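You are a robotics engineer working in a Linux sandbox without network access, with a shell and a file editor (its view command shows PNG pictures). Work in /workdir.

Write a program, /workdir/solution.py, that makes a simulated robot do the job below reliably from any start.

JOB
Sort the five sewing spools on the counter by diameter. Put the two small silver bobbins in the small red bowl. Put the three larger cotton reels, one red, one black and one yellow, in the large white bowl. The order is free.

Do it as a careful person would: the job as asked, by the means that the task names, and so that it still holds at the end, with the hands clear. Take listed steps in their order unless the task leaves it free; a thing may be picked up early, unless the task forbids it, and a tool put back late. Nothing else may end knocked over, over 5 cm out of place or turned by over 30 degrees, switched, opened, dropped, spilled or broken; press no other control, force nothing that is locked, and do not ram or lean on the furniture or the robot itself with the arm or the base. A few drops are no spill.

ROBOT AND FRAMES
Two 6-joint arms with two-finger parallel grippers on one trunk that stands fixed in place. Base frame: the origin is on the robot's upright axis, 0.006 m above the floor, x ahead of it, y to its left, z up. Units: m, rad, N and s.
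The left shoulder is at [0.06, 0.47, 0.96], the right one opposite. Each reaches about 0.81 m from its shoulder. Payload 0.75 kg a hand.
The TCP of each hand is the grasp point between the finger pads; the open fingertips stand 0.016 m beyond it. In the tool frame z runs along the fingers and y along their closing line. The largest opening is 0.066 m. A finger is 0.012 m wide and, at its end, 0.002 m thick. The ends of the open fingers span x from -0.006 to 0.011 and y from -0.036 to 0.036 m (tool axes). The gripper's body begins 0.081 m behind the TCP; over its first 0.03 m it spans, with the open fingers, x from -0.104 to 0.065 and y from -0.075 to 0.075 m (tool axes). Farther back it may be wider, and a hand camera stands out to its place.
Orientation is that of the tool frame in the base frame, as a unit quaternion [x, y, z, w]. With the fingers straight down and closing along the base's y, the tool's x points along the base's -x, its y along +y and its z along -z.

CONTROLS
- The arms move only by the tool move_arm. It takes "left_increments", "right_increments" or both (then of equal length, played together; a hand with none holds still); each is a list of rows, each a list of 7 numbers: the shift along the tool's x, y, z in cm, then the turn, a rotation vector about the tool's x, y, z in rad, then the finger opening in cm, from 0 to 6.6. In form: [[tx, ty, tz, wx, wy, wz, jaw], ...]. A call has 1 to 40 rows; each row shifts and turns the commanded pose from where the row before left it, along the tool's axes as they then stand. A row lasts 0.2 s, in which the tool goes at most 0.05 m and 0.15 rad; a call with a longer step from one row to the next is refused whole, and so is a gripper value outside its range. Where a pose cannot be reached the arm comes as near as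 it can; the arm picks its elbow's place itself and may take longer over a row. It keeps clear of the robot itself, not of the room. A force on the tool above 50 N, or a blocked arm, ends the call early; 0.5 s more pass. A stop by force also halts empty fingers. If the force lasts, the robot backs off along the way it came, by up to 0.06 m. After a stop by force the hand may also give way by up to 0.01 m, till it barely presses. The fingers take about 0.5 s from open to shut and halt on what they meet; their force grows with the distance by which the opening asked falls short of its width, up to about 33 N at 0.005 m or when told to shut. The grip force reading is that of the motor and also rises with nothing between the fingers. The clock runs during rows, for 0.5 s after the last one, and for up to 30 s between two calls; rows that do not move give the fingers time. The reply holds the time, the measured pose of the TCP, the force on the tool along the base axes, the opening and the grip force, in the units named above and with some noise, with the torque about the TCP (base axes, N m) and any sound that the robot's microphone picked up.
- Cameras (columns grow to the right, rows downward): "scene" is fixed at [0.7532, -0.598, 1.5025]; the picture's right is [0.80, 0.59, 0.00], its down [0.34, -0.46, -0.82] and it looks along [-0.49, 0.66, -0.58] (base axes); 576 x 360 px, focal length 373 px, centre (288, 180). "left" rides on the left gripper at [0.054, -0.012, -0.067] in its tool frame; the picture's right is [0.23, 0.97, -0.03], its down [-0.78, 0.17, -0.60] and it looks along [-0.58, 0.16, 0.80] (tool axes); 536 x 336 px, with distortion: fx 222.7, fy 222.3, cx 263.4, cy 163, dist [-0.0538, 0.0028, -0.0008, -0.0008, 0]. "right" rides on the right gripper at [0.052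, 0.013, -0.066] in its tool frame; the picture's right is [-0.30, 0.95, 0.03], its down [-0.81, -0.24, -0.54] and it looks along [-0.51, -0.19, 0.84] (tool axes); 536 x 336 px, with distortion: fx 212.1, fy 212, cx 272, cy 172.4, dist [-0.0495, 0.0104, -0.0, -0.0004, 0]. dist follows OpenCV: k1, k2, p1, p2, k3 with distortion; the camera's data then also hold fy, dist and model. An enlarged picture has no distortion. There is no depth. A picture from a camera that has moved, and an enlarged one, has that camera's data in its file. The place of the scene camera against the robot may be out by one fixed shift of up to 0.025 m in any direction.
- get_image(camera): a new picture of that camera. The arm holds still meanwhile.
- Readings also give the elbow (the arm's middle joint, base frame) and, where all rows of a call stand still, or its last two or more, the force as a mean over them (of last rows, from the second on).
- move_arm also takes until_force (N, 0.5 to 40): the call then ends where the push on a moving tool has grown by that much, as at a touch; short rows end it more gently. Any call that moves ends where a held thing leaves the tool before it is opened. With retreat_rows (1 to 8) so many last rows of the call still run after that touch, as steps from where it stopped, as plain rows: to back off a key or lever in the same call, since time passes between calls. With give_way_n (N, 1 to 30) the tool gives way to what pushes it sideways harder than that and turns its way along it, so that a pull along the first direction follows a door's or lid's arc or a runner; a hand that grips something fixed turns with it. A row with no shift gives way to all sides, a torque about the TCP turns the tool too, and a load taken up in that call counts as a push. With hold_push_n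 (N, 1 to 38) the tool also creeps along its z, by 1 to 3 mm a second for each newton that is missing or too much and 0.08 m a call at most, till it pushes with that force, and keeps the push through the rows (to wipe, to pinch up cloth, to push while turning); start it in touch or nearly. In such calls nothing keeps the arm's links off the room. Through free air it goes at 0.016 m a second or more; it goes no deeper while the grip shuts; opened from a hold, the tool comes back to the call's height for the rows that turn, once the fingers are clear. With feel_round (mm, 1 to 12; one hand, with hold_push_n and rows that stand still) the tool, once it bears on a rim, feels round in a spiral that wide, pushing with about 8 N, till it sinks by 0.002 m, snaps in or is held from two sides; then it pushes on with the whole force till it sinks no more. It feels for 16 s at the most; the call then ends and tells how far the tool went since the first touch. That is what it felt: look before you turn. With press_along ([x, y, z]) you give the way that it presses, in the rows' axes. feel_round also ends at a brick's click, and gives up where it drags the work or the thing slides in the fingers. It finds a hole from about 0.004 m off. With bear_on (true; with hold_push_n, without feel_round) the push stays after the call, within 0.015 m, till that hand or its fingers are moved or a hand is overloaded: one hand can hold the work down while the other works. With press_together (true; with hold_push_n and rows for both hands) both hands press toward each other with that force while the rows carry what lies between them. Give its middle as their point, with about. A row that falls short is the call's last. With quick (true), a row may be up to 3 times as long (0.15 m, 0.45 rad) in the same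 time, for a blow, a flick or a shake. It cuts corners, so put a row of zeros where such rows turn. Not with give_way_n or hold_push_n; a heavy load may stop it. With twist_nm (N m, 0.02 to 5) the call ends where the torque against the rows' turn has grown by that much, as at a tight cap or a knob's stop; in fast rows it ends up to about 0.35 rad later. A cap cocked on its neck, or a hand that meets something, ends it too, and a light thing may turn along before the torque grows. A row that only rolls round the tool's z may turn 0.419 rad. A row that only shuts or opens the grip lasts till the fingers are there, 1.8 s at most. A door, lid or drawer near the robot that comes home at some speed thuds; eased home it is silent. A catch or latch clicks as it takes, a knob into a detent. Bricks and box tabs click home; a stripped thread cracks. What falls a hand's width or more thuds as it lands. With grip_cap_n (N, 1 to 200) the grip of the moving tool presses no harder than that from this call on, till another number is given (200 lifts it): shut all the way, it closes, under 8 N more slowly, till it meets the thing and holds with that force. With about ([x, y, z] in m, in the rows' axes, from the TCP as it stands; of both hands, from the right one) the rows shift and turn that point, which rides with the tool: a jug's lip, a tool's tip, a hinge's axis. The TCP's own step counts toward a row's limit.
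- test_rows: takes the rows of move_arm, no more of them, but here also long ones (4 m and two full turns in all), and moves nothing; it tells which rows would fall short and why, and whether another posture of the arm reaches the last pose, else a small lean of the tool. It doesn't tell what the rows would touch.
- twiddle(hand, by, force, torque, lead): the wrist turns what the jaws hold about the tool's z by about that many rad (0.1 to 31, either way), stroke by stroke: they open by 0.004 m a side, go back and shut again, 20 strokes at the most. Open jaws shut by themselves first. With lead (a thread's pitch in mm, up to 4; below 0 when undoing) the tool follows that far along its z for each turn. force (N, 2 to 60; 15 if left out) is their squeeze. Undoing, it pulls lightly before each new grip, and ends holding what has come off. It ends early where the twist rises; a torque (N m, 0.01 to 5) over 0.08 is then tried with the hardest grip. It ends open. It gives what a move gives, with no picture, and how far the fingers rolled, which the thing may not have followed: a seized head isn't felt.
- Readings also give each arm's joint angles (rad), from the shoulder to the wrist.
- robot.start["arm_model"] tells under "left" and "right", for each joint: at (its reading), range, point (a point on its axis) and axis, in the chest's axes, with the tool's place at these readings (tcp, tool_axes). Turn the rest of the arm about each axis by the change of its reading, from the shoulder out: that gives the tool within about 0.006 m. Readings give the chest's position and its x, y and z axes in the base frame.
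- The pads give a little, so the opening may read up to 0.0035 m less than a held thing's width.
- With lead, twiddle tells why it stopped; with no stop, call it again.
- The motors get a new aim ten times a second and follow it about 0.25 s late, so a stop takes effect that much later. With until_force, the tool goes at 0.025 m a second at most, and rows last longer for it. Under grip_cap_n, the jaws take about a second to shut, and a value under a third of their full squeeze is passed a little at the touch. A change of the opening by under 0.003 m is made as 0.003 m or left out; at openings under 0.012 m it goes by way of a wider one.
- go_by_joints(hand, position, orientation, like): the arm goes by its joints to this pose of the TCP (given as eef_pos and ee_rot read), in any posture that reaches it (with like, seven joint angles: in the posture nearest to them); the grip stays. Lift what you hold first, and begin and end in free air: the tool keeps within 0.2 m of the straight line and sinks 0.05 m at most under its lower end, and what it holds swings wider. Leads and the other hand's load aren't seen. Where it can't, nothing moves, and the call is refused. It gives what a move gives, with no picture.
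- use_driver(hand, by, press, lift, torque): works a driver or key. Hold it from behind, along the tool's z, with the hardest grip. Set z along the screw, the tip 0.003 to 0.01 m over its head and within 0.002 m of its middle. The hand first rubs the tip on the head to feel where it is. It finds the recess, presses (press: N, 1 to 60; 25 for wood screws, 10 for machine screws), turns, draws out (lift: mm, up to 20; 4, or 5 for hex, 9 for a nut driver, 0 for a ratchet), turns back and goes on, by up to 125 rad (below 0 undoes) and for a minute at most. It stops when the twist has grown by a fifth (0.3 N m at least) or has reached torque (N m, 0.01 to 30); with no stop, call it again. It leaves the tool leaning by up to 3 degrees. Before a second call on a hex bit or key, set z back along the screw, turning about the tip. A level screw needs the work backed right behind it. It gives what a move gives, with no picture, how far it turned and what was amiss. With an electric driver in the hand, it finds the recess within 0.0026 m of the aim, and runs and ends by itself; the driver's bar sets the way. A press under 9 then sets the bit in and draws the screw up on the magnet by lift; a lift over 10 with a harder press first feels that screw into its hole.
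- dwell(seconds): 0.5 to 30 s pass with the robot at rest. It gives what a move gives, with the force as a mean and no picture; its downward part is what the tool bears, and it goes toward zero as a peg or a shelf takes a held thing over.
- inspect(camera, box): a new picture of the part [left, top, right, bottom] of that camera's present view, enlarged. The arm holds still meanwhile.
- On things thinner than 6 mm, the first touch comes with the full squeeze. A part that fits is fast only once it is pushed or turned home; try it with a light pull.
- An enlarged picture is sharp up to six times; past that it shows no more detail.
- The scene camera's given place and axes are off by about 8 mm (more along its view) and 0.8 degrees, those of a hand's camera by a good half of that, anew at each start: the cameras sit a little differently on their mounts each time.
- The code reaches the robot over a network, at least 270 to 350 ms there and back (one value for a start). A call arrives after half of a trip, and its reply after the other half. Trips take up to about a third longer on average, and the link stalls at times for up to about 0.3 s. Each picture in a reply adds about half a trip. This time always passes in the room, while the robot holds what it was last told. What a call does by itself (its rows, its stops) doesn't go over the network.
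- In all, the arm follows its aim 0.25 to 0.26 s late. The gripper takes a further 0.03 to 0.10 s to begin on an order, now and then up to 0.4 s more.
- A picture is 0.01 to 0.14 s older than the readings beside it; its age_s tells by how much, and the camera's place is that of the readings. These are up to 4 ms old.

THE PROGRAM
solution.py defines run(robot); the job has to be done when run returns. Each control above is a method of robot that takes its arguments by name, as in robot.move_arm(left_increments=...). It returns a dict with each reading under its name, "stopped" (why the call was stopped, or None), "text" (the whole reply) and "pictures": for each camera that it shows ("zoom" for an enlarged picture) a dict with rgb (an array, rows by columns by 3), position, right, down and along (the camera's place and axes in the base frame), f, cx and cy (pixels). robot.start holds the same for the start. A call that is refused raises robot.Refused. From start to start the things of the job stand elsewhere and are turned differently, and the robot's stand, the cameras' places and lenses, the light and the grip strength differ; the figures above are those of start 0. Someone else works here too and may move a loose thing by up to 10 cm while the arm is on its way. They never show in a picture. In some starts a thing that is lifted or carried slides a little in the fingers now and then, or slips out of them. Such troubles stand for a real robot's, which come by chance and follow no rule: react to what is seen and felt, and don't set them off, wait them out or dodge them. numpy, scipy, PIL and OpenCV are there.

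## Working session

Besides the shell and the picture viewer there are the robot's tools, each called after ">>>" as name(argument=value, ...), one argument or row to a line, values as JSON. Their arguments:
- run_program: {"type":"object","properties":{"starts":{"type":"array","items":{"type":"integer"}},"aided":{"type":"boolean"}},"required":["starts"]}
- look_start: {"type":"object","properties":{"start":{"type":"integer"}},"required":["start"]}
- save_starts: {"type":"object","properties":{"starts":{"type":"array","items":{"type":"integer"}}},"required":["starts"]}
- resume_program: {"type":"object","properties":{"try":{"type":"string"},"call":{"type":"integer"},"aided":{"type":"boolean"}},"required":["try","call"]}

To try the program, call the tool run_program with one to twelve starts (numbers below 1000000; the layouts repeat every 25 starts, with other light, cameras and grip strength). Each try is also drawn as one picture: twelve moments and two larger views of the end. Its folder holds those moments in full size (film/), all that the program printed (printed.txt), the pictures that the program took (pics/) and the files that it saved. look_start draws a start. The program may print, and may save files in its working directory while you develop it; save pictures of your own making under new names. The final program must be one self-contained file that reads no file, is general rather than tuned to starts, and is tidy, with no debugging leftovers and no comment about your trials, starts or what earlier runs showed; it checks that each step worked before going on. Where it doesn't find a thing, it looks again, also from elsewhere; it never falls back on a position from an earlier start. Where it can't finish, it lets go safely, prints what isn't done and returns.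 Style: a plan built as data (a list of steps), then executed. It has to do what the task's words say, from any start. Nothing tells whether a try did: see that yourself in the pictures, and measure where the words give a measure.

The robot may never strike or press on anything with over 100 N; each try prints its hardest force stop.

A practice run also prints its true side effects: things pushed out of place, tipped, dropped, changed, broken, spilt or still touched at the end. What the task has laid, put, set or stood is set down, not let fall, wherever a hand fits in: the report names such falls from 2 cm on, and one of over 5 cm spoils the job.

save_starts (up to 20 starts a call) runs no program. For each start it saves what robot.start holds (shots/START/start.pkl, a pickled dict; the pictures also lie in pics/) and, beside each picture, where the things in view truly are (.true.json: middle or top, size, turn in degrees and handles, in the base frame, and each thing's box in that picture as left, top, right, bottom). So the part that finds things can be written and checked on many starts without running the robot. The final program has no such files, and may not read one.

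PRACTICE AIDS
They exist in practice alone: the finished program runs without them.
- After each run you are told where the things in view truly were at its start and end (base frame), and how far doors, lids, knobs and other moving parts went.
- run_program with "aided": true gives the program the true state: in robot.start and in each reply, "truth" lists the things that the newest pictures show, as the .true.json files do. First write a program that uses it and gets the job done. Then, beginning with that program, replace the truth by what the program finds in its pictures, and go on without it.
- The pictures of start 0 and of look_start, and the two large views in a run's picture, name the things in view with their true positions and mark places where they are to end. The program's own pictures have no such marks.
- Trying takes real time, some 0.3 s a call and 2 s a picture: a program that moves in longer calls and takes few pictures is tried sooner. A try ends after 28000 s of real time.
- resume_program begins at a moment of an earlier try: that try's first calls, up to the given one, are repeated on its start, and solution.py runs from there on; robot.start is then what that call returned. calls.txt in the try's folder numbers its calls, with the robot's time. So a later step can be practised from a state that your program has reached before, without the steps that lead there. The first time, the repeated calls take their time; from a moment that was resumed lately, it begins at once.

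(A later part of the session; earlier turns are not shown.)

```bash
cd /workdir && cat dev/p1_arm.py dev/p2_view.py
```

```text
"""Sorts the sewing spools: bobbins into the red bowl, cotton reels into the white bowl."""
from copy import copy
from dataclasses import dataclass, field, replace
from itertools import product

import cv2
import numpy as np
from scipy import ndimage
from scipy.optimize import least_squares
from scipy.spatial.transform import Rotation

UP = np.array([0.0, 0.0, 1.0])
FULL_OPENING = 0.066
SQUEEZE = 12  # N


class Trouble(Exception):
    """A step did not go as it should."""


def unit(v):
    return v / (np.linalg.norm(v, axis=-1, keepdims=True) + 1e-12)


def apart(a, b):
    """Distance as seen from above."""
    return np.linalg.norm(np.asarray(a)[..., :2] - np.asarray(b)[..., :2], axis=-1)


def rot_y(a):
    return np.array([[np.cos(a), 0, np.sin(a)], [0, 1, 0], [-np.sin(a), 0, np.cos(a)]])


def rot_z(a):
    return np.array([[np.cos(a), -np.sin(a), 0], [np.sin(a), np.cos(a), 0], [0, 0, 1]])


def turned(vector):
    return Rotation.from_rotvec(vector).as_matrix()


def turn_of(matrix):
    return Rotation.from_matrix(matrix).as_rotvec()


def disc(middle, radius, step):
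    """A level grid of points round middle."""
    steps = np.arange(-radius, radius, step)
    grid = np.stack(np.meshgrid(steps, steps, [0.0]), -1).reshape(-1, 3)
    return middle + grid[np.linalg.norm(grid, axis=1) < radius]


def in_batches(function, items):
    return np.concatenate([function(part) for part in np.array_split(items, len(items) // 1500 + 1)])


def brush(radius):
    return cv2.getStructuringElement(cv2.MORPH_ELLIPSE, (2 * round(radius) + 1,) * 2)


# ---------------------------------------------------------------- arms

class Arm:
    """Kinematics and motion of one arm, with the joints' sag and friction made up for."""

    def __init__(self, robot, side):
        self.robot, self.side = robot, side
        model = robot.start["arm_model"][side]
        points = np.array(model["point"] + [model["tcp"]]) + robot.start["chest position"]
        self.base, self.shoulder = points[0], points[1]
        self.sign = model["axis"][0][2]
        self.upper, self.fore, self.hand = (np.linalg.norm(points[b] - points[a])
                                            for a, b in ((1, 3), (3, 5), (5, 7)))
        self.limits = np.delete(model["range"], 2, axis=0)
        upper = rot_z(-self.sign * model["at"][0]) @ (points[3] - points[1])
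        self.crank = np.arctan2(upper[0], upper[2]) - model["at"][1]
        self.read(robot.start)
        self.jaw = FULL_OPENING
        self.skew = np.eye(3)  # the true tool axes in those that are read
        self.aim_anew()

    def aim_anew(self):
        """Reckons the commanded pose from the readings alone."""
        self.lean = np.zeros(6)
        self.aim = self.forward(self.joints - self.lag(self.joints, self.lean))

    def read(self, reply):
        self.joints = np.delete(reply[self.side + "_joint angles"], 2)
        self.position = np.array(reply[self.side + "_eef_pos"])
        self.axes = self.forward(self.joints)[1]
        self.width = reply[self.side + "_width"]

    def links(self, q):
        """Elbow, wrist, TCP and tool axes at these joint angles."""
        waist = rot_z(self.sign * q[0])
        forearm = waist @ rot_y(q[1] + q[2])
        axes = forearm @ rot_z(self.sign * q[3]) @ rot_y(q[4]) @ rot_z(self.sign * q[5])
        elbow = self.shoulder + self.upper * (waist @ rot_y(q[1] + self.crank))[:, 2]
        wrist = elbow + self.fore * forearm[:, 2]
        return elbow, wrist, wrist + self.hand * axes[:, 2], axes

    def forward(self, q):
        return self.links(q)[2:]

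    def inverse(self, position, axes, margin=0.0):
        """Joint angles for a tool pose, or None if it is not reached with this margin (rad)."""
        wrist = position - self.hand * axes[:, 2] - self.shoulder
        cosine = (wrist @ wrist - self.upper ** 2 - self.fore ** 2) / (2 * self.upper * self.fore)
        if abs(cosine) > np.cos(0.12 + 2 * margin):
            return None
        bend, bearing = np.arccos(cosine), np.arctan2(wrist[1], wrist[0])
        pitch = (np.arctan2(np.hypot(*wrist[:2]), wrist[2])
                 - np.arctan2(self.fore * np.sin(bend), self.upper + self.fore * cosine))
        m = (rot_z(bearing) @ rot_y(pitch + bend)).T @ axes
        q = np.array([self.sign * bearing, pitch - self.crank, bend + self.crank,
                      self.sign * np.arctan2(m[1, 2], m[0, 2]), np.arccos(np.clip(m[2, 2], -1, 1)),
                      self.sign * np.arctan2(m[2, 1], -m[2, 0])])
        room = np.minimum(q - self.limits[:, 0], self.limits[:, 1] - q).min()
        return q if room > 0.03 + margin / 2 and q[4] > 0.15 else None

    @property
    def pose(self):
        return self.position, self.axes @ self.skew

    def posture(self, position, axes, margin=0.0):
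        """As inverse, for true tool axes."""
        return self.inverse(position, axes @ self.skew.T, margin)

    def bearing(self, point):
        return np.arctan2(point[1] - self.shoulder[1], point[0] - self.shoulder[0])

    def tool_axes(self, point, tilt, swing=0.0):
        """Fingers leaning outward by tilt, swung about the vertical; the closing line stays level."""
        return rot_z(self.bearing(point) + swing) @ rot_y(np.pi - tilt)

    def lag(self, q, lean):
        """How far the joints rest from their command; lean is the way that each last moved."""
        lever = self.upper * np.sin(q[1] + self.crank) + self.fore / 2 * np.sin(q[1] + q[2])
        sag = np.array([0, 0.057 * lever, 0.007, 0, 0.002, 0])
        friction = np.array([0.002, 0.010 + 0.029 * lever, 0.007, 0.0016, 0.0028, 0.0028])
        return sag - lean * friction

    def line(self, start, end, step):
        """Joint angles along a straight line between two poses, or None if it leaves the reach."""
        turn = turn_of(end[1] @ start[1].T)
        count = int(max(np.linalg.norm(end[0] - start[0]) / step, np.linalg.norm(turn) / 0.09)) + 1
        path = [self.posture(start[0] + s * (end[0] - start[0]), turned(s * turn) @ start[1])
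                for s in np.arange(1, count + 1) / count]
        return None if any(q is None for q in path) else path

    def sweep(self, start, end, step):
        """Joint angles along an even change from one posture to another."""
        poses = [self.forward(q) for q in np.linspace(start, end, 9)]
        count = int(8 * max(max(np.linalg.norm(b[0] - a[0]) / step,
                                np.linalg.norm(turn_of(b[1] @ a[1].T)) / 0.09)
                            for a, b in zip(poses, poses[1:]))) + 1
        return list(np.linspace(start, end, count + 1)[1:])

    def move(self, position, axes, step=0.025, free=True):
        """Goes to a pose: straight where the joints can follow that, else by the joints."""
        end = self.posture(position, axes)
        if end is None:
            raise Trouble(f"the {self.side} arm does not reach there")
        path = self.line(self.pose, (position, axes), step)
        if path is None or np.abs(np.diff([self.joints] + path, axis=0)).max() > 0.3:
            path = self.sweep(self.joints, end, step)
        self.follow(path, free)

    def settle(self, position, axes, within=0.002):
        """Goes slowly to a pose near the work, and takes up what it falls short by."""
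        self.move(position, axes, 0.008, free=False)
        miss = position - self.position
        if np.linalg.norm(miss) > within:
            self.move(position + np.clip(miss, -0.003, 0.003), axes, 0.008, free=False)

    def follow(self, path, free=True):
        """Plays a path of joint angles; in free air, what is left over corrects the known aim."""
        rows, last = [], self.joints
        for q in path:
            lean = np.where(np.abs(q - last) > 0.001, np.sign(q - last), self.lean)
            if lean[1] != self.lean[1]:
                rows += self.rows_to(last - self.lag(last, 0.6 * lean))
            rows += self.rows_to(q - self.lag(q, lean))
            last, self.lean = q, lean
        self.play(rows + [self.still()])
        if free:
            position, axes = self.forward(last)
            self.aim = (self.aim[0] + 0.7 * np.clip(self.position - position, -0.02, 0.02),
                        turned(0.4 * turn_of(self.axes @ axes.T)) @ self.aim[1])

    def rows_to(self, q):
        (start, start_axes), (end, end_axes) = self.aim, self.forward(q)
        turn = turn_of(start_axes.T @ end_axes)
        count = int(max(np.linalg.norm(end - start) / 0.048, np.linalg.norm(turn) / 0.145)) + 1
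        self.aim = (end, end_axes)
        return [[*(100 * (start_axes @ turned(turn * i / count)).T @ (end - start) / count),
                 *(turn / count), 100 * self.jaw] for i in range(count)]

    def still(self):
        return [0, 0, 0, 0, 0, 0, 100 * self.jaw]

    def play(self, rows, **options):
        for first in range(0, len(rows), 40):
            part = np.round(rows[first:first + 40], 6).tolist()
            reply = self.robot.move_arm(**{self.side + "_increments": part}, **options)
            self.read(reply)
            if reply["stopped"]:
                self.aim_anew()
                raise Trouble(f"the {self.side} arm stopped: {reply['stopped']}")

    def grip(self, opening):
        """Moves the fingers and waits till they are there or have come to a halt."""
        self.jaw = float(np.clip(opening, 0, FULL_OPENING))
        for rows in (3, 1, 1, 2):
            before = self.width
            self.play([self.still()] * rows, grip_cap_n=SQUEEZE)
            if abs(self.width - self.jaw) < 0.0015 or (rows < 3 and abs(self.width - before) < 0.0005):
                break


# ---------------------------------------------------------------- pictures

class View:
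    """A picture with the camera that took it."""

    def __init__(self, picture):
        self.rgb = np.asarray(picture["rgb"], np.float32)
        self.eye = np.array(picture["position"], float)
        self.axes = np.column_stack([picture[name] for name in ("right", "down", "along")])
        self.focal = np.array([picture["f"], picture.get("fy", picture["f"])])
        self.centre = np.array([picture["cx"], picture["cy"]]) - 0.5
        self.distortion = np.array(picture.get("dist", np.zeros(5)), float)
        self.size = np.array(self.rgb.shape[1::-1])
        self.unhidden = np.ones(self.rgb.shape[:2], np.float32)
        self.tone = np.log(self.rgb + 0.5 * np.median(self.rgb) + 5)
        self.edge_maps = {}
        self.grey = self.calm = self.bare = None
        self.crowded = False  # spools stand so close here that only their tops can be relied on

    def project(self, points):
        local = (points - self.eye) @ self.axes
        flat = local[..., :2] / np.maximum(local[..., 2:], 1e-3)
        if self.distortion.any():
            k1, k2, p1, p2, k3 = self.distortion
            r2 = np.minimum((flat ** 2).sum(-1, keepdims=True), 4.0)
            skew = np.clip(2 * flat @ [[p2], [p1]], -0.1, 0.1)
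            flat = flat * (1 + r2 * (k1 + r2 * (k2 + r2 * k3)) + skew) + r2 * [p2, p1]
        return flat * self.focal + self.centre

    def at_height(self, points, height):
        """The points on the same lines of sight at this height."""
        return self.eye + (points - self.eye) * (height - self.eye[2]) / (points[..., 2:] - self.eye[2])

    def project_edges(self, points, tangents):
        """Pixels and unit normals of edges in space."""
        pixels = self.project(points)
        return pixels, unit(self.project(points + 1e-4 * tangents) - pixels)[..., ::-1] * [-1, 1]

    @staticmethod
    def sample(image, pixels):
        """The image's values at these pixels; 0 outside it."""
        flat = np.clip(pixels, -1e4, 1e4).astype(np.float32).reshape(-1, 2)
        padded = np.resize(flat, (len(flat) // 1024 + 1, 1024, 2))
        values = cv2.remap(image, padded, None, cv2.INTER_LINEAR).reshape(-1, *image.shape[2:])
        return values[:len(flat)].reshape(pixels.shape[:-1] + image.shape[2:])

    def colour(self, points):
        return self.sample(self.rgb, self.project(points)) + 1

    def sees(self, points):
        return self.sample(self.unhidden, self.project(points)) > 0.99

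    def is_bare(self, points):
        """Whether bare counter shows behind these points."""
        return self.sample(self.bare, self.project(points)) > 0.5

    def patch_width(self, points):
        """How wide the patch is that breaks the bare counter at these points; 0 where it lies bare."""
        patches = np.uint8(cv2.erode(self.unhidden, brush(3)) > self.bare)
        _, labels, boxes, _ = cv2.connectedComponentsWithStats(patches)
        widths = np.float32(boxes[:, 2:4].max(1)[labels] * patches)
        return self.sample(widths, np.round(self.project(points))) / self.scale(points)

    def scale(self, points):
        """Pixels to a metre at these points."""
        return self.focal[0] / np.maximum((points - self.eye) @ self.axes[:, 2], 0.03)

    def edge_map(self, blur):
        """Each pixel's edge direction (as a doubled angle), of length near 1 on a clear edge."""
        blur = round(blur * 2) / 2
        if blur not in self.edge_maps:
            tone = cv2.GaussianBlur(self.tone, (0, 0), 0.8)
            gx, gy = (cv2.Scharr(tone, -1, *way, scale=1 / 32) for way in ((1, 0), (0, 1)))
            xx, yy, xy = (cv2.GaussianBlur(a.mean(2), (0, 0), max(blur, 0.5))
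                          for a in (gx * gx, gy * gy, gx * gy))
            floor = 4 * np.percentile(xx + yy, 40) + 1e-6
            self.edge_maps[blur] = np.dstack([xx - yy, 2 * xy]) / (xx + yy + floor)[..., None]
        return self.edge_maps[blur]

    def agreement(self, points, tangents, blur):
        """From -1 to 1 for each point: whether the picture has an edge there that runs this way."""
        pixels, normals = self.project_edges(points, tangents)
        found, nx, ny = self.sample(self.edge_map(blur), pixels), normals[..., 0], normals[..., 1]
        return found[..., 0] * (nx * nx - ny * ny) + found[..., 1] * 2 * nx * ny

    def without(self, bodies):
        """This view, with what lies behind the bodies (each a set of points) marked as not seen."""
        view = copy(self)
        view.unhidden = self.unhidden.copy()
        for points in bodies:
            points = points[(points - self.eye) @ self.axes[:, 2] > 0.005]
            if len(points):
                hull = cv2.convexHull(np.clip(self.project(points), -2e4, 2e4).astype(np.int32))
                cv2.fillConvexPoly(view.unhidden, hull, 0)
                cv2.polylines(view.unhidden, [hull], True, 0, int(0.002 * self.scale(points[0])) + 1)
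        return view

    def find_counter(self, middle, things=()):
        """Takes the commonest colour between the things here as the counter's, and marks where it lies bare."""
        grid = disc(middle, 0.2, 0.006)
        pixels = self.project(grid)[self.without(thing.hull() for thing in things).sees(grid)]
        if len(pixels) < 20:
            pixels = np.argwhere(self.unhidden[::8, ::8])[:, ::-1] * 8.0
        smooth = np.log(cv2.GaussianBlur(self.rgb, (0, 0), 1.2) + 1)
        colours = self.sample(smooth, pixels)
        near = np.linalg.norm(colours[::len(colours) // 150 + 1, None] - colours, axis=-1) < 0.25
        self.grey = np.exp(np.median(colours[near[near.sum(1).argmax()]], 0))
        smooth -= np.log(self.grey)
        light = smooth.mean(2)
        slope = np.hypot(*np.gradient(light))
        calm = ((np.ptp(smooth, axis=2) < 0.2) & (np.abs(light + 0.1) < 0.6) & (self.unhidden > 0)
                & (slope < 0.008 + 4 * np.percentile(self.sample(slope, pixels), 35)))
        self.calm = calm.astype(np.float32)
        opened = cv2.morphologyEx(self.calm, cv2.MORPH_OPEN, brush(min(0.009 * self.scale(middle), 20)))
        labels = ndimage.label(opened)[0]
        votes = np.bincount(labels[tuple(pixels.astype(int).T[::-1])], minlength=labels.max() + 1)
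        votes[0] = 0
        self.bare = (votes > 0.25 * votes.max())[labels].astype(np.float32)
        return self

    def shed(self):
        """Keeps only the camera and where the counter lies bare."""
        self.rgb = self.tone = self.edge_maps = self.calm = self.unhidden = None

    def box_around(self, points):
        """The part of the picture that holds these points, in the picture's own proportions."""
        pixels = self.project(points)
        low, high = pixels.min(0), pixels.max(0)
        half = self.size / 2 * np.clip(((high - low) / self.size).max(), 1 / 6, 0.9)
        middle = np.clip((low + high) / 2, half, self.size - half)
        return [int(v) for v in (*(middle - half), *(middle + half))]

    def tiles(self, middle, extent, pixel):
        """Overlapping boxes round middle, nearest first, each enlarged till a pixel spans so many metres."""
        points = disc(middle, extent, 0.03)
        pixels = np.clip(self.project(points), 0, self.size)
        size = self.size * np.clip(self.scale(middle) * pixel, 1 / 6, 0.9)
        low = np.minimum(pixels.min(0), self.size - size)
        high = np.maximum(pixels.max(0) - size, low)
        counts = np.ceil((high - low) / (0.85 * size)).astype(int) + 1
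        corners = sorted(np.array(list(product(*map(np.linspace, low, high, counts)))),
                         key=lambda corner: apart(corner + size / 2, self.project(middle)))
        return [[int(v) for v in (*corner, *(corner + size))] for corner in corners]


def fit_edges(view, outline, spread, reach, outward=None):
    """Draws outline(x) -> (points, tangents, shown) onto the edges near it, from x = 0 on.

    spread says how far each part of x may be expected to go, reach how far the edges may lie (pixels),
    outward how the colour changes across them, if that is known.
    Gives x, its deviations and the share of the outline that lies on an edge."""
    x, spread = np.zeros(len(spread)), np.asarray(spread)
    tone = cv2.GaussianBlur(view.tone, (0, 0), 0.7)
    for span in (reach, max(reach / 2, 2.0), max(reach / 3, 1.5)):
        points, tangents, shown = outline(x * spread)
        shown = shown & view.sees(points)
        pixels, normals = view.project_edges(points, tangents)
        steps = np.arange(-span - 1, span + 1.01, 0.125)
        profile = view.sample(tone, pixels[:, None] + steps[:, None] * normals[:, None])
        change = profile[:, 12:] - profile[:, :-12]
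        contrast = np.linalg.norm(change, axis=-1) if outward is None else change @ outward
        contrast = ndimage.gaussian_filter1d(contrast, 3) * np.exp(-0.5 * (steps[6:-6] / (span + 1)) ** 2)
        edges = pixels + steps[6:-6][contrast.argmax(1), None] * normals

        def misses(x):
            miss = ((view.project(outline(x * spread)[0]) - edges) * normals).sum(1)[shown] / 0.6
            return np.r_[np.sign(miss) * np.sqrt(np.log1p(miss ** 2)), x]

        fit = least_squares(misses, x, method="lm", max_nfev=60)
        x = fit.x
    doubt = np.linalg.norm(np.linalg.pinv(fit.jac), axis=1) * spread
    return x * spread, doubt, (np.abs(fit.fun[:-len(x)]) < 1.15).sum() / max(shown.sum(), 1)


# ---------------------------------------------------------------- the hand and its camera

PAD_X, TIP_Z = 0.0027, 0.016
CUBE = np.array(list(product((-1, 1), repeat=3)))
FINGER_RIM = np.array([[12.4, 13.2, -8], [7.6, 2.3, 16], [7.6, 0, 16], [-2.1, 0, 16], [-12.6, 3, -12]]) / 1000


def finger_edges(width):
    """The outline of the open fingertips as the hand's camera sees it, in the tool frame."""
    points, tangents = [], []
    for side, (first, count) in product((1, -1), ((0, 10), (2, 4), (3, 10))):
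        a, b = (FINGER_RIM[first:first + 2] + [0, width / 2, 0]) * [1, side, 1]
        points += list(np.linspace(a, b, count + 2)[1:-1])
        tangents += [side * unit(b - a)] * count
    return np.array(points), np.array(tangents)


def camera_shift(view, position, axes, width):
    """Where the camera truly sits against its given place (tool frame), and how well that fits."""
    points, tangents = finger_edges(width)

    def outline(shift):
        return position + (points - shift[..., None, :]) @ axes.T, tangents @ axes.T, np.ones(len(points), bool)

    def contrast(shifts):
        pixels, normals = view.project_edges(*outline(shifts)[:2])
        rise = view.sample(tone, pixels + step * normals) - view.sample(tone, pixels - step * normals)
        return np.clip(rise, -0.15, 0.15).mean(1)

    tone, step = view.tone.mean(2), 0.0008 * view.scale(position)
    guesses = np.array(list(product(np.linspace(-0.018, 0.018, 31), repeat=3)))
    rough = guesses[in_batches(contrast, guesses).argmax()]
    fine, _, share = fit_edges(view, lambda x: outline(rough + x), [0.003] * 3, 1.5 * step)
    return rough + fine, share


def finger_corners(width, side):
    """The corners of one finger's hull in the tool frame."""
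    sections = ((TIP_Z, 0.005, 0.0025), (-0.040, 0.017, 0.029), (-0.062, 0.021, 0.032))
    return np.array([[PAD_X + x * half, side * (width / 2 + y * thick), z]
                     for z, half, thick in sections for x, y in product((-1, 1), (0, 1))])
```

```bash
cd /workdir && cat dev/p3_find.py
```

```text
# ---------------------------------------------------------------- finding things

@dataclass(frozen=True)
class Kind:
    name: str
    radius: float
    height: float
    count: int
    inside: tuple = ()  # a bowl's inner (radius, height), from its middle out


BOBBIN = Kind("bobbin", 0.01025, 0.0117, 2)
REEL = Kind("cotton reel", 0.0147, 0.048, 3)
RED_BOWL = Kind("red bowl", 0.042, 0.041, 1,
                ((0, 0.007), (0.024, 0.007), (0.029, 0.013), (0.034, 0.023), (0.038, 0.041)))
WHITE_BOWL = Kind("white bowl", 0.0715, 0.059, 1,
                  ((0, 0.007), (0.037, 0.007), (0.047, 0.016), (0.058, 0.030), (0.068, 0.059)))
BOWL_FOR = {REEL: WHITE_BOWL, BOBBIN: RED_BOWL}
THREAD_RADIUS, HUB_RADIUS = 0.0133, 0.0028
LINING_RADIUS = 0.0383  # where the red bowl's pale inside meets its red rim
REDDER = (0.7, -1.0, 0.0)
WHITE_BOWL_WALL = np.array([(0.0715, 0.057), (0.068, 0.043), (0.062, 0.028), (0.052, 0.014), (0.036, 0.002)])
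LYING = [rot_z(a)[:, 0] for a in np.radians(np.arange(0, 180, 10))]


@dataclass(eq=False)
class Thing:
    kind: Kind
    centre: np.ndarray
    axis: np.ndarray
    score: float = 0.0
    doubt: np.ndarray = None  # deviations of the fit: across, across and along the sight, then three turns
    measured: bool = False  # whether a hand's camera has seen it from close by
    failed: list = field(default_factory=list)  # the tool axes of each vain try to pick it up

    @property
    def upright(self):
        return abs(self.axis[2]) > 0.7

    @property
    def half_height(self):
        return self.kind.height / 2 if self.upright else self.kind.radius

    @property
    def top(self):
        return self.centre + self.half_height * UP

    def hull(self, margin=0.0):
        """Points round both ends and the middle."""
        solid = Solid(self.centre, self.axis, self.centre + [0.3, 0.5, 0.8])
        heights = np.repeat([-1, 0, 1], 12) * (self.kind.height / 2 + margin)
        return solid.at(self.kind.radius + margin, heights, np.arange(36) * 30)[0]

    def __str__(self):
        return self.kind.name


class Solid:
    """Points of round things at one or many centres; angle 0 and the upper end both face the camera."""

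    def __init__(self, centres, axis, eye):
        self.centres = centres[..., None, :]
        sight = eye - self.centres
        self.axis = axis * np.where(sight @ axis[:, None] < 0, -1, 1) if abs(axis[2]) < 0.7 else axis
        self.rise = (sight * self.axis).sum(-1)
        across = sight - self.rise[..., None] * self.axis + 1e-7
        self.run = np.linalg.norm(across, axis=-1)
        self.front = unit(across)
        self.side = np.cross(self.axis, self.front)

    def at(self, radius, height, degrees):
        """Points, and the ring's tangents there; heights count from the middle."""
        angle, radius, height = (np.asarray(a, float)[..., None] for a in (np.radians(degrees), radius, height))
        spoke = np.cos(angle) * self.front + np.sin(angle) * self.side
        tangent = np.cos(angle) * self.side - np.sin(angle) * self.front
        return self.centres + radius * spoke + height * self.axis, tangent

    def reach(self, radius, height, degrees, level):
        """How far from the axis a point seems to lie, seen against the plane at this level."""
        share = (level - height) / np.maximum(self.rise - height, 1e-3)
        return radius * (1 - share) + share * self.run * np.cos(np.radians(degrees))


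def outline_of(view, kind, centres, axis):
    """Points and tangents of the edges that a thing shows, and which of them are in sight."""
    solid, top, parts = Solid(centres, axis, view.eye), kind.height / 2, []
    ring = np.arange(0, 360, 7.5 if kind.inside else 15)
    if kind is RED_BOWL:
        parts.append((*solid.at(LINING_RADIUS, top - 0.001, ring), True))
    elif kind is WHITE_BOWL:
        radii, heights = (WHITE_BOWL_WALL - [0, top]).T
        outermost = np.argmax([solid.reach(r, h, ring, top) for r, h in zip(radii, heights)], 0)
        parts.append((*solid.at(radii[outermost], heights[outermost], ring), True))
    else:
        flange = 0.002 if kind is REEL else 0.0006
        parts.append((*solid.at(kind.radius, top - flange * (np.cos(np.radians(ring)) > 0), ring), True))
        arc = np.linspace(-60, 60, 7) if abs(axis[2]) > 0.7 else np.linspace(-75, 75, 11)
        parts.append((*solid.at(kind.radius, -top, arc),
                      solid.reach(kind.radius, -top, arc, top) > kind.radius + 0.002))
    if kind is REEL:
        heights = np.tile(np.linspace(-0.8, 0.5, 6) * top, 2)
        angles = np.degrees(np.arccos(np.minimum(THREAD_RADIUS / solid.run, 1))) * np.repeat([-1, 1], 6)
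        points = solid.at(THREAD_RADIUS, heights, angles)[0]
        parts.append((points, 0 * points + solid.axis, solid.reach(0, heights, 0, top) > 0.008))
    if view.crowded and abs(axis[2]) > 0.7:
        parts[1:] = [(points, tangents, False) for points, tangents, _ in parts[1:]]
    points, tangents = (np.concatenate([part[i] for part in parts], -2) for i in (0, 1))
    return points, tangents, np.concatenate([np.broadcast_to(s, p.shape[:-1]) for p, _, s in parts], -1)


def ramp(value, low, high):
    return np.clip((value - low) / (high - low), 0, 1)


def hues(colours):
    """From 0 to 1, how red, yellow and black these colours are; 1, 1, 1 is the counter's colour."""
    r, g, b = np.moveaxis(np.log(colours), -1, 0)
    return {"black": ramp(colours.max(-1), 1.3, 0.6) * ramp(np.ptp([r, g, b], axis=0), 0.45, 0.3),
            "red": ramp(r - g, 0.15, 0.35) * ramp((g - b) / (np.abs(r - g) + 0.05), 0.9, 0.55),
            "yellow": ramp(g - b, 0.2, 0.4) * ramp((r - g) / (np.abs(g - b) + 0.05), 0.6, 0.45)}


def likeness(view, kind, centres, axis):
    """From 0 to 1, how well the colours about these centres suit the kind."""
    solid, top, ring = Solid(centres, axis, view.eye), kind.height / 2, np.arange(0, 360, 45)
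    upright, steep = abs(axis[2]) > 0.7, ((solid.rise - top) / solid.run)[..., 0]

    def shade(radius, height, degrees=ring):
        return view.colour(solid.at(radius, height, degrees)[0]) / view.grey

    def mean_seen(values, radius, height):
        seen = view.sees(solid.at(radius, height, ring)[0])
        return (values * seen).sum(-1) / np.maximum(seen.sum(-1), 1)

    face = np.log(shade(0.62 * kind.radius, top))
    light, tint = (mean_seen(a, 0.62 * kind.radius, top) for a in (face.mean(-1), np.ptp(face, axis=-1)))
    plain = ramp(tint, 0.85, 0.6) if kind.inside else ramp(tint, 0.6, 0.4)
    if kind is WHITE_BOWL:
        inner, rim, outer = (np.log(shade(share * kind.radius, top)).mean(-1) for share in (0.88, 0.97, 1.25))
        brighter = ramp(np.maximum(inner, rim) - outer, 0, 0.12)
        return plain * ramp(mean_seen(brighter, 1.25 * kind.radius, top), 0.2, 0.5)
    if kind is RED_BOWL:
        rim = np.max([hues(shade(r, top - 0.001))["red"] for r in (0.038, 0.040, 0.042)], 0)
        return plain * ramp(mean_seen(rim - hues(np.exp(face))["red"] / 2, 0.04, top), 0.1, 0.4)
    hub = np.log(shade([0] + [0.001] * 4, top, [0, 0, 90, 180, 270])).mean(-1).min(-1) - light
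    even = ramp(mean_seen(np.abs(face.mean(-1) - light[..., None]), 0.62 * kind.radius, top), 0.15, 0.06)
    if kind is BOBBIN:
        around = centres[..., None, :] + 0.026 * np.array([rot_z(a)[:, 0] for a in np.radians(ring)])
        seen = view.sees(around)
        bare = (view.sample(view.calm, view.project(around)) * seen).sum(-1) / np.maximum(seen.sum(-1), 1)
        top_face = even * ramp(hub, -0.22, -0.1) * ramp(light, -1, -0.7) * ramp(steep, 0.3, 0.4)
        return plain * ramp(bare + view.crowded, 0.1, 0.35) * (top_face if upright else 1)
    body = shade(THREAD_RADIUS, np.repeat([-0.6, -0.2, 0.2], 3) * top, [-35, 0, 35] * 3)
    thread = ramp(np.max([share.mean(-1) for share in hues(body).values()], 0), 0.1, 0.4)
    if upright:
        from_above = plain * even * ramp(hub, -0.08, -0.22) * ramp(light, -0.15, 0.1) * ramp(steep, 0.15, 0.25)
        from_beside = thread * ramp(steep, 0.35, 0.25) * (solid.run[..., 0] < 0.18)
        return np.maximum(from_above, from_beside)
    ends = [np.max([shade(kind.radius, end * (top - inset), [-30, 0, 30]).min(-1).mean(-1)
                    for inset in (-0.001, 0.001, 0.003)], 0) for end in (-1, 1)]
    return thread * ramp(np.min(ends, 0) / body.min(-1).mean(-1), 1.1, 1.35)


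def hub_match(view, centre, axis):
    """From 0 to 1, how well a face seen from above shows a reel's one round hole, and no print."""
    solid = Solid(centre, axis, view.eye)
    if abs(axis[2]) < 0.7 or solid.rise[0] - REEL.height / 2 < 0.3 * solid.run[0]:
        return 1.0
    radii = np.linspace(0, 0.75 * REEL.radius, 200)
    light = view.colour(solid.at(radii, REEL.height / 2, 137.5 * np.arange(200))[0]).mean(1)
    blur = 0.0007 + 1.2 / view.scale(centre)
    ideal = ramp(radii, HUB_RADIUS - blur, HUB_RADIUS + blur)
    return ramp(unit(light - light.mean()) @ unit(ideal - ideal.mean()), 0.55, 0.8)


def shows_thread(view, place, bowl):
    """Whether the colour of a reel shows near a place in a bowl."""
    points = disc(place, 0.03, 0.002)
    inside = view.sees(points) & (apart(view.at_height(points, bowl.top[2]), bowl.centre) < 0.9 * bowl.kind.radius)
    return any(((share > 0.9) & inside).mean() > 0.16 for share in hues(view.colour(points) / view.grey).values())


def support(view, kind, centres, axis, blur):
    """How much of the outline the picture bears out; what is out of sight counts a little against it."""
    points, tangents, shown = outline_of(view, kind, centres, axis)
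    seen, unseen_weight = shown & view.sees(points), 0.25 if kind.inside else 0.4
    return ((view.agreement(points, tangents, blur) * seen).sum(-1)
            / (seen.sum(-1) + unseen_weight * (shown & ~seen).sum(-1)))


def refine(view, kind, centre, axis, tip=0.07):
    """Fits a thing's outline to the picture; its known size gives its distance."""
    sight = centre - view.eye
    sideways = unit(np.cross(sight, view.axes[:, 1]))
    frame = np.column_stack([sideways, unit(np.cross(sight, sideways)), unit(sight)])

    def pose(x):
        return centre + frame @ x[:3], turned(x[3:]) @ axis

    size = kind.radius * view.scale(centre)
    spread = [kind.radius / 3] * 2 + [min(0.06 * np.linalg.norm(sight), 0.015), tip, tip, 0.2]
    x, doubt, _ = fit_edges(view, lambda x: outline_of(view, kind, *pose(x)), spread,
                            max(2.0, (0.08 if kind is WHITE_BOWL else 0.16) * size),
                            REDDER if kind is RED_BOWL else None)
    score = support(view, kind, *pose(x), max(0.5, 0.02 * size)) * likeness(view, kind, *pose(x))
    if kind is REEL:
        score *= hub_match(view, *pose(x))
    return Thing(kind, *pose(x), float(score), doubt)


def find(view, kind, middle, extent, axes=(UP,), least=0.6):
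    """The things of a kind that rest within extent of middle and at about its level. Best first."""
    grid = disc(middle, extent, kind.radius / (12 if kind.inside else 6))
    grid = grid[(view.sees(grid + kind.height / 2 * UP) | bool(kind.inside)) & (view.scale(grid) * kind.radius > 5)]
    grid = grid[np.abs(view.project(grid) / view.size - 0.5).max(1) < 0.8]
    if len(axes) > 1 and not view.crowded:
        widths = view.patch_width(grid + kind.radius * UP)
        widest = 0.04 if kind is BOBBIN else np.inf  # on its rim, a bobbin looks like a piece of any long edge
        grid = grid[(widths > 1.6 * kind.radius) & (widths < widest)]
    if len(grid) == 0:
        return []
    blur = float(np.clip(0.07 * kind.radius * np.median(view.scale(grid)), 0.5, 7 if kind.inside else 4))
    guesses = []
    for axis in axes:
        centres = grid + UP * Thing(kind, middle, axis).half_height
        looks = in_batches(lambda part: likeness(view, kind, part, axis), centres)
        centres, looks = centres[looks > 0.3], looks[looks > 0.3]
        if len(centres):
            scores = in_batches(lambda part: support(view, kind, part, axis, blur), centres) * (0.5 + looks / 2)
            guesses += [(scores[i], centres[i], axis) for i in np.flatnonzero(scores > 0.25)]
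    tried, found = [], []
    for _, centre, axis in sorted(guesses, key=lambda guess: -guess[0]):
        if len(tried) < 4 + 2 * kind.count and all(apart(centre, other) > 0.5 * kind.radius for other in tried):
            tried.append(centre)
            found.append(refine(view, kind, centre, axis))
    return distinct([thing for thing in found if thing.score >= least
                     and abs(thing.centre[2] - thing.half_height - middle[2]) < 0.03 + 2 * thing.doubt[2]])


def distinct(things):
    """The best of those that stand in each other's place."""
    kept = []
    for thing in sorted(things, key=lambda thing: -thing.score):
        if all(apart(thing.centre, other.centre) > 1.4 * thing.kind.radius for other in kept):
            kept.append(thing)
    return kept


def find_spools(view, middle, extent, lying=(), least=0.6):
    """The reels and bobbins in a picture; the kinds named in lying are sought on their sides too."""
    spools = []
    for kind in (REEL, BOBBIN):
        found = find(view, kind, middle, extent, least=max(least, 0.62) if kind is REEL else least)
        if kind in lying:
            rest = view.without(thing.hull() for thing in found if thing.score > 0.7)
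            found = distinct(found + find(rest, kind, middle, extent, LYING, max(least, 0.62)))
        view = view.without(thing.hull() for thing in found)
        spools += found
    return spools
```

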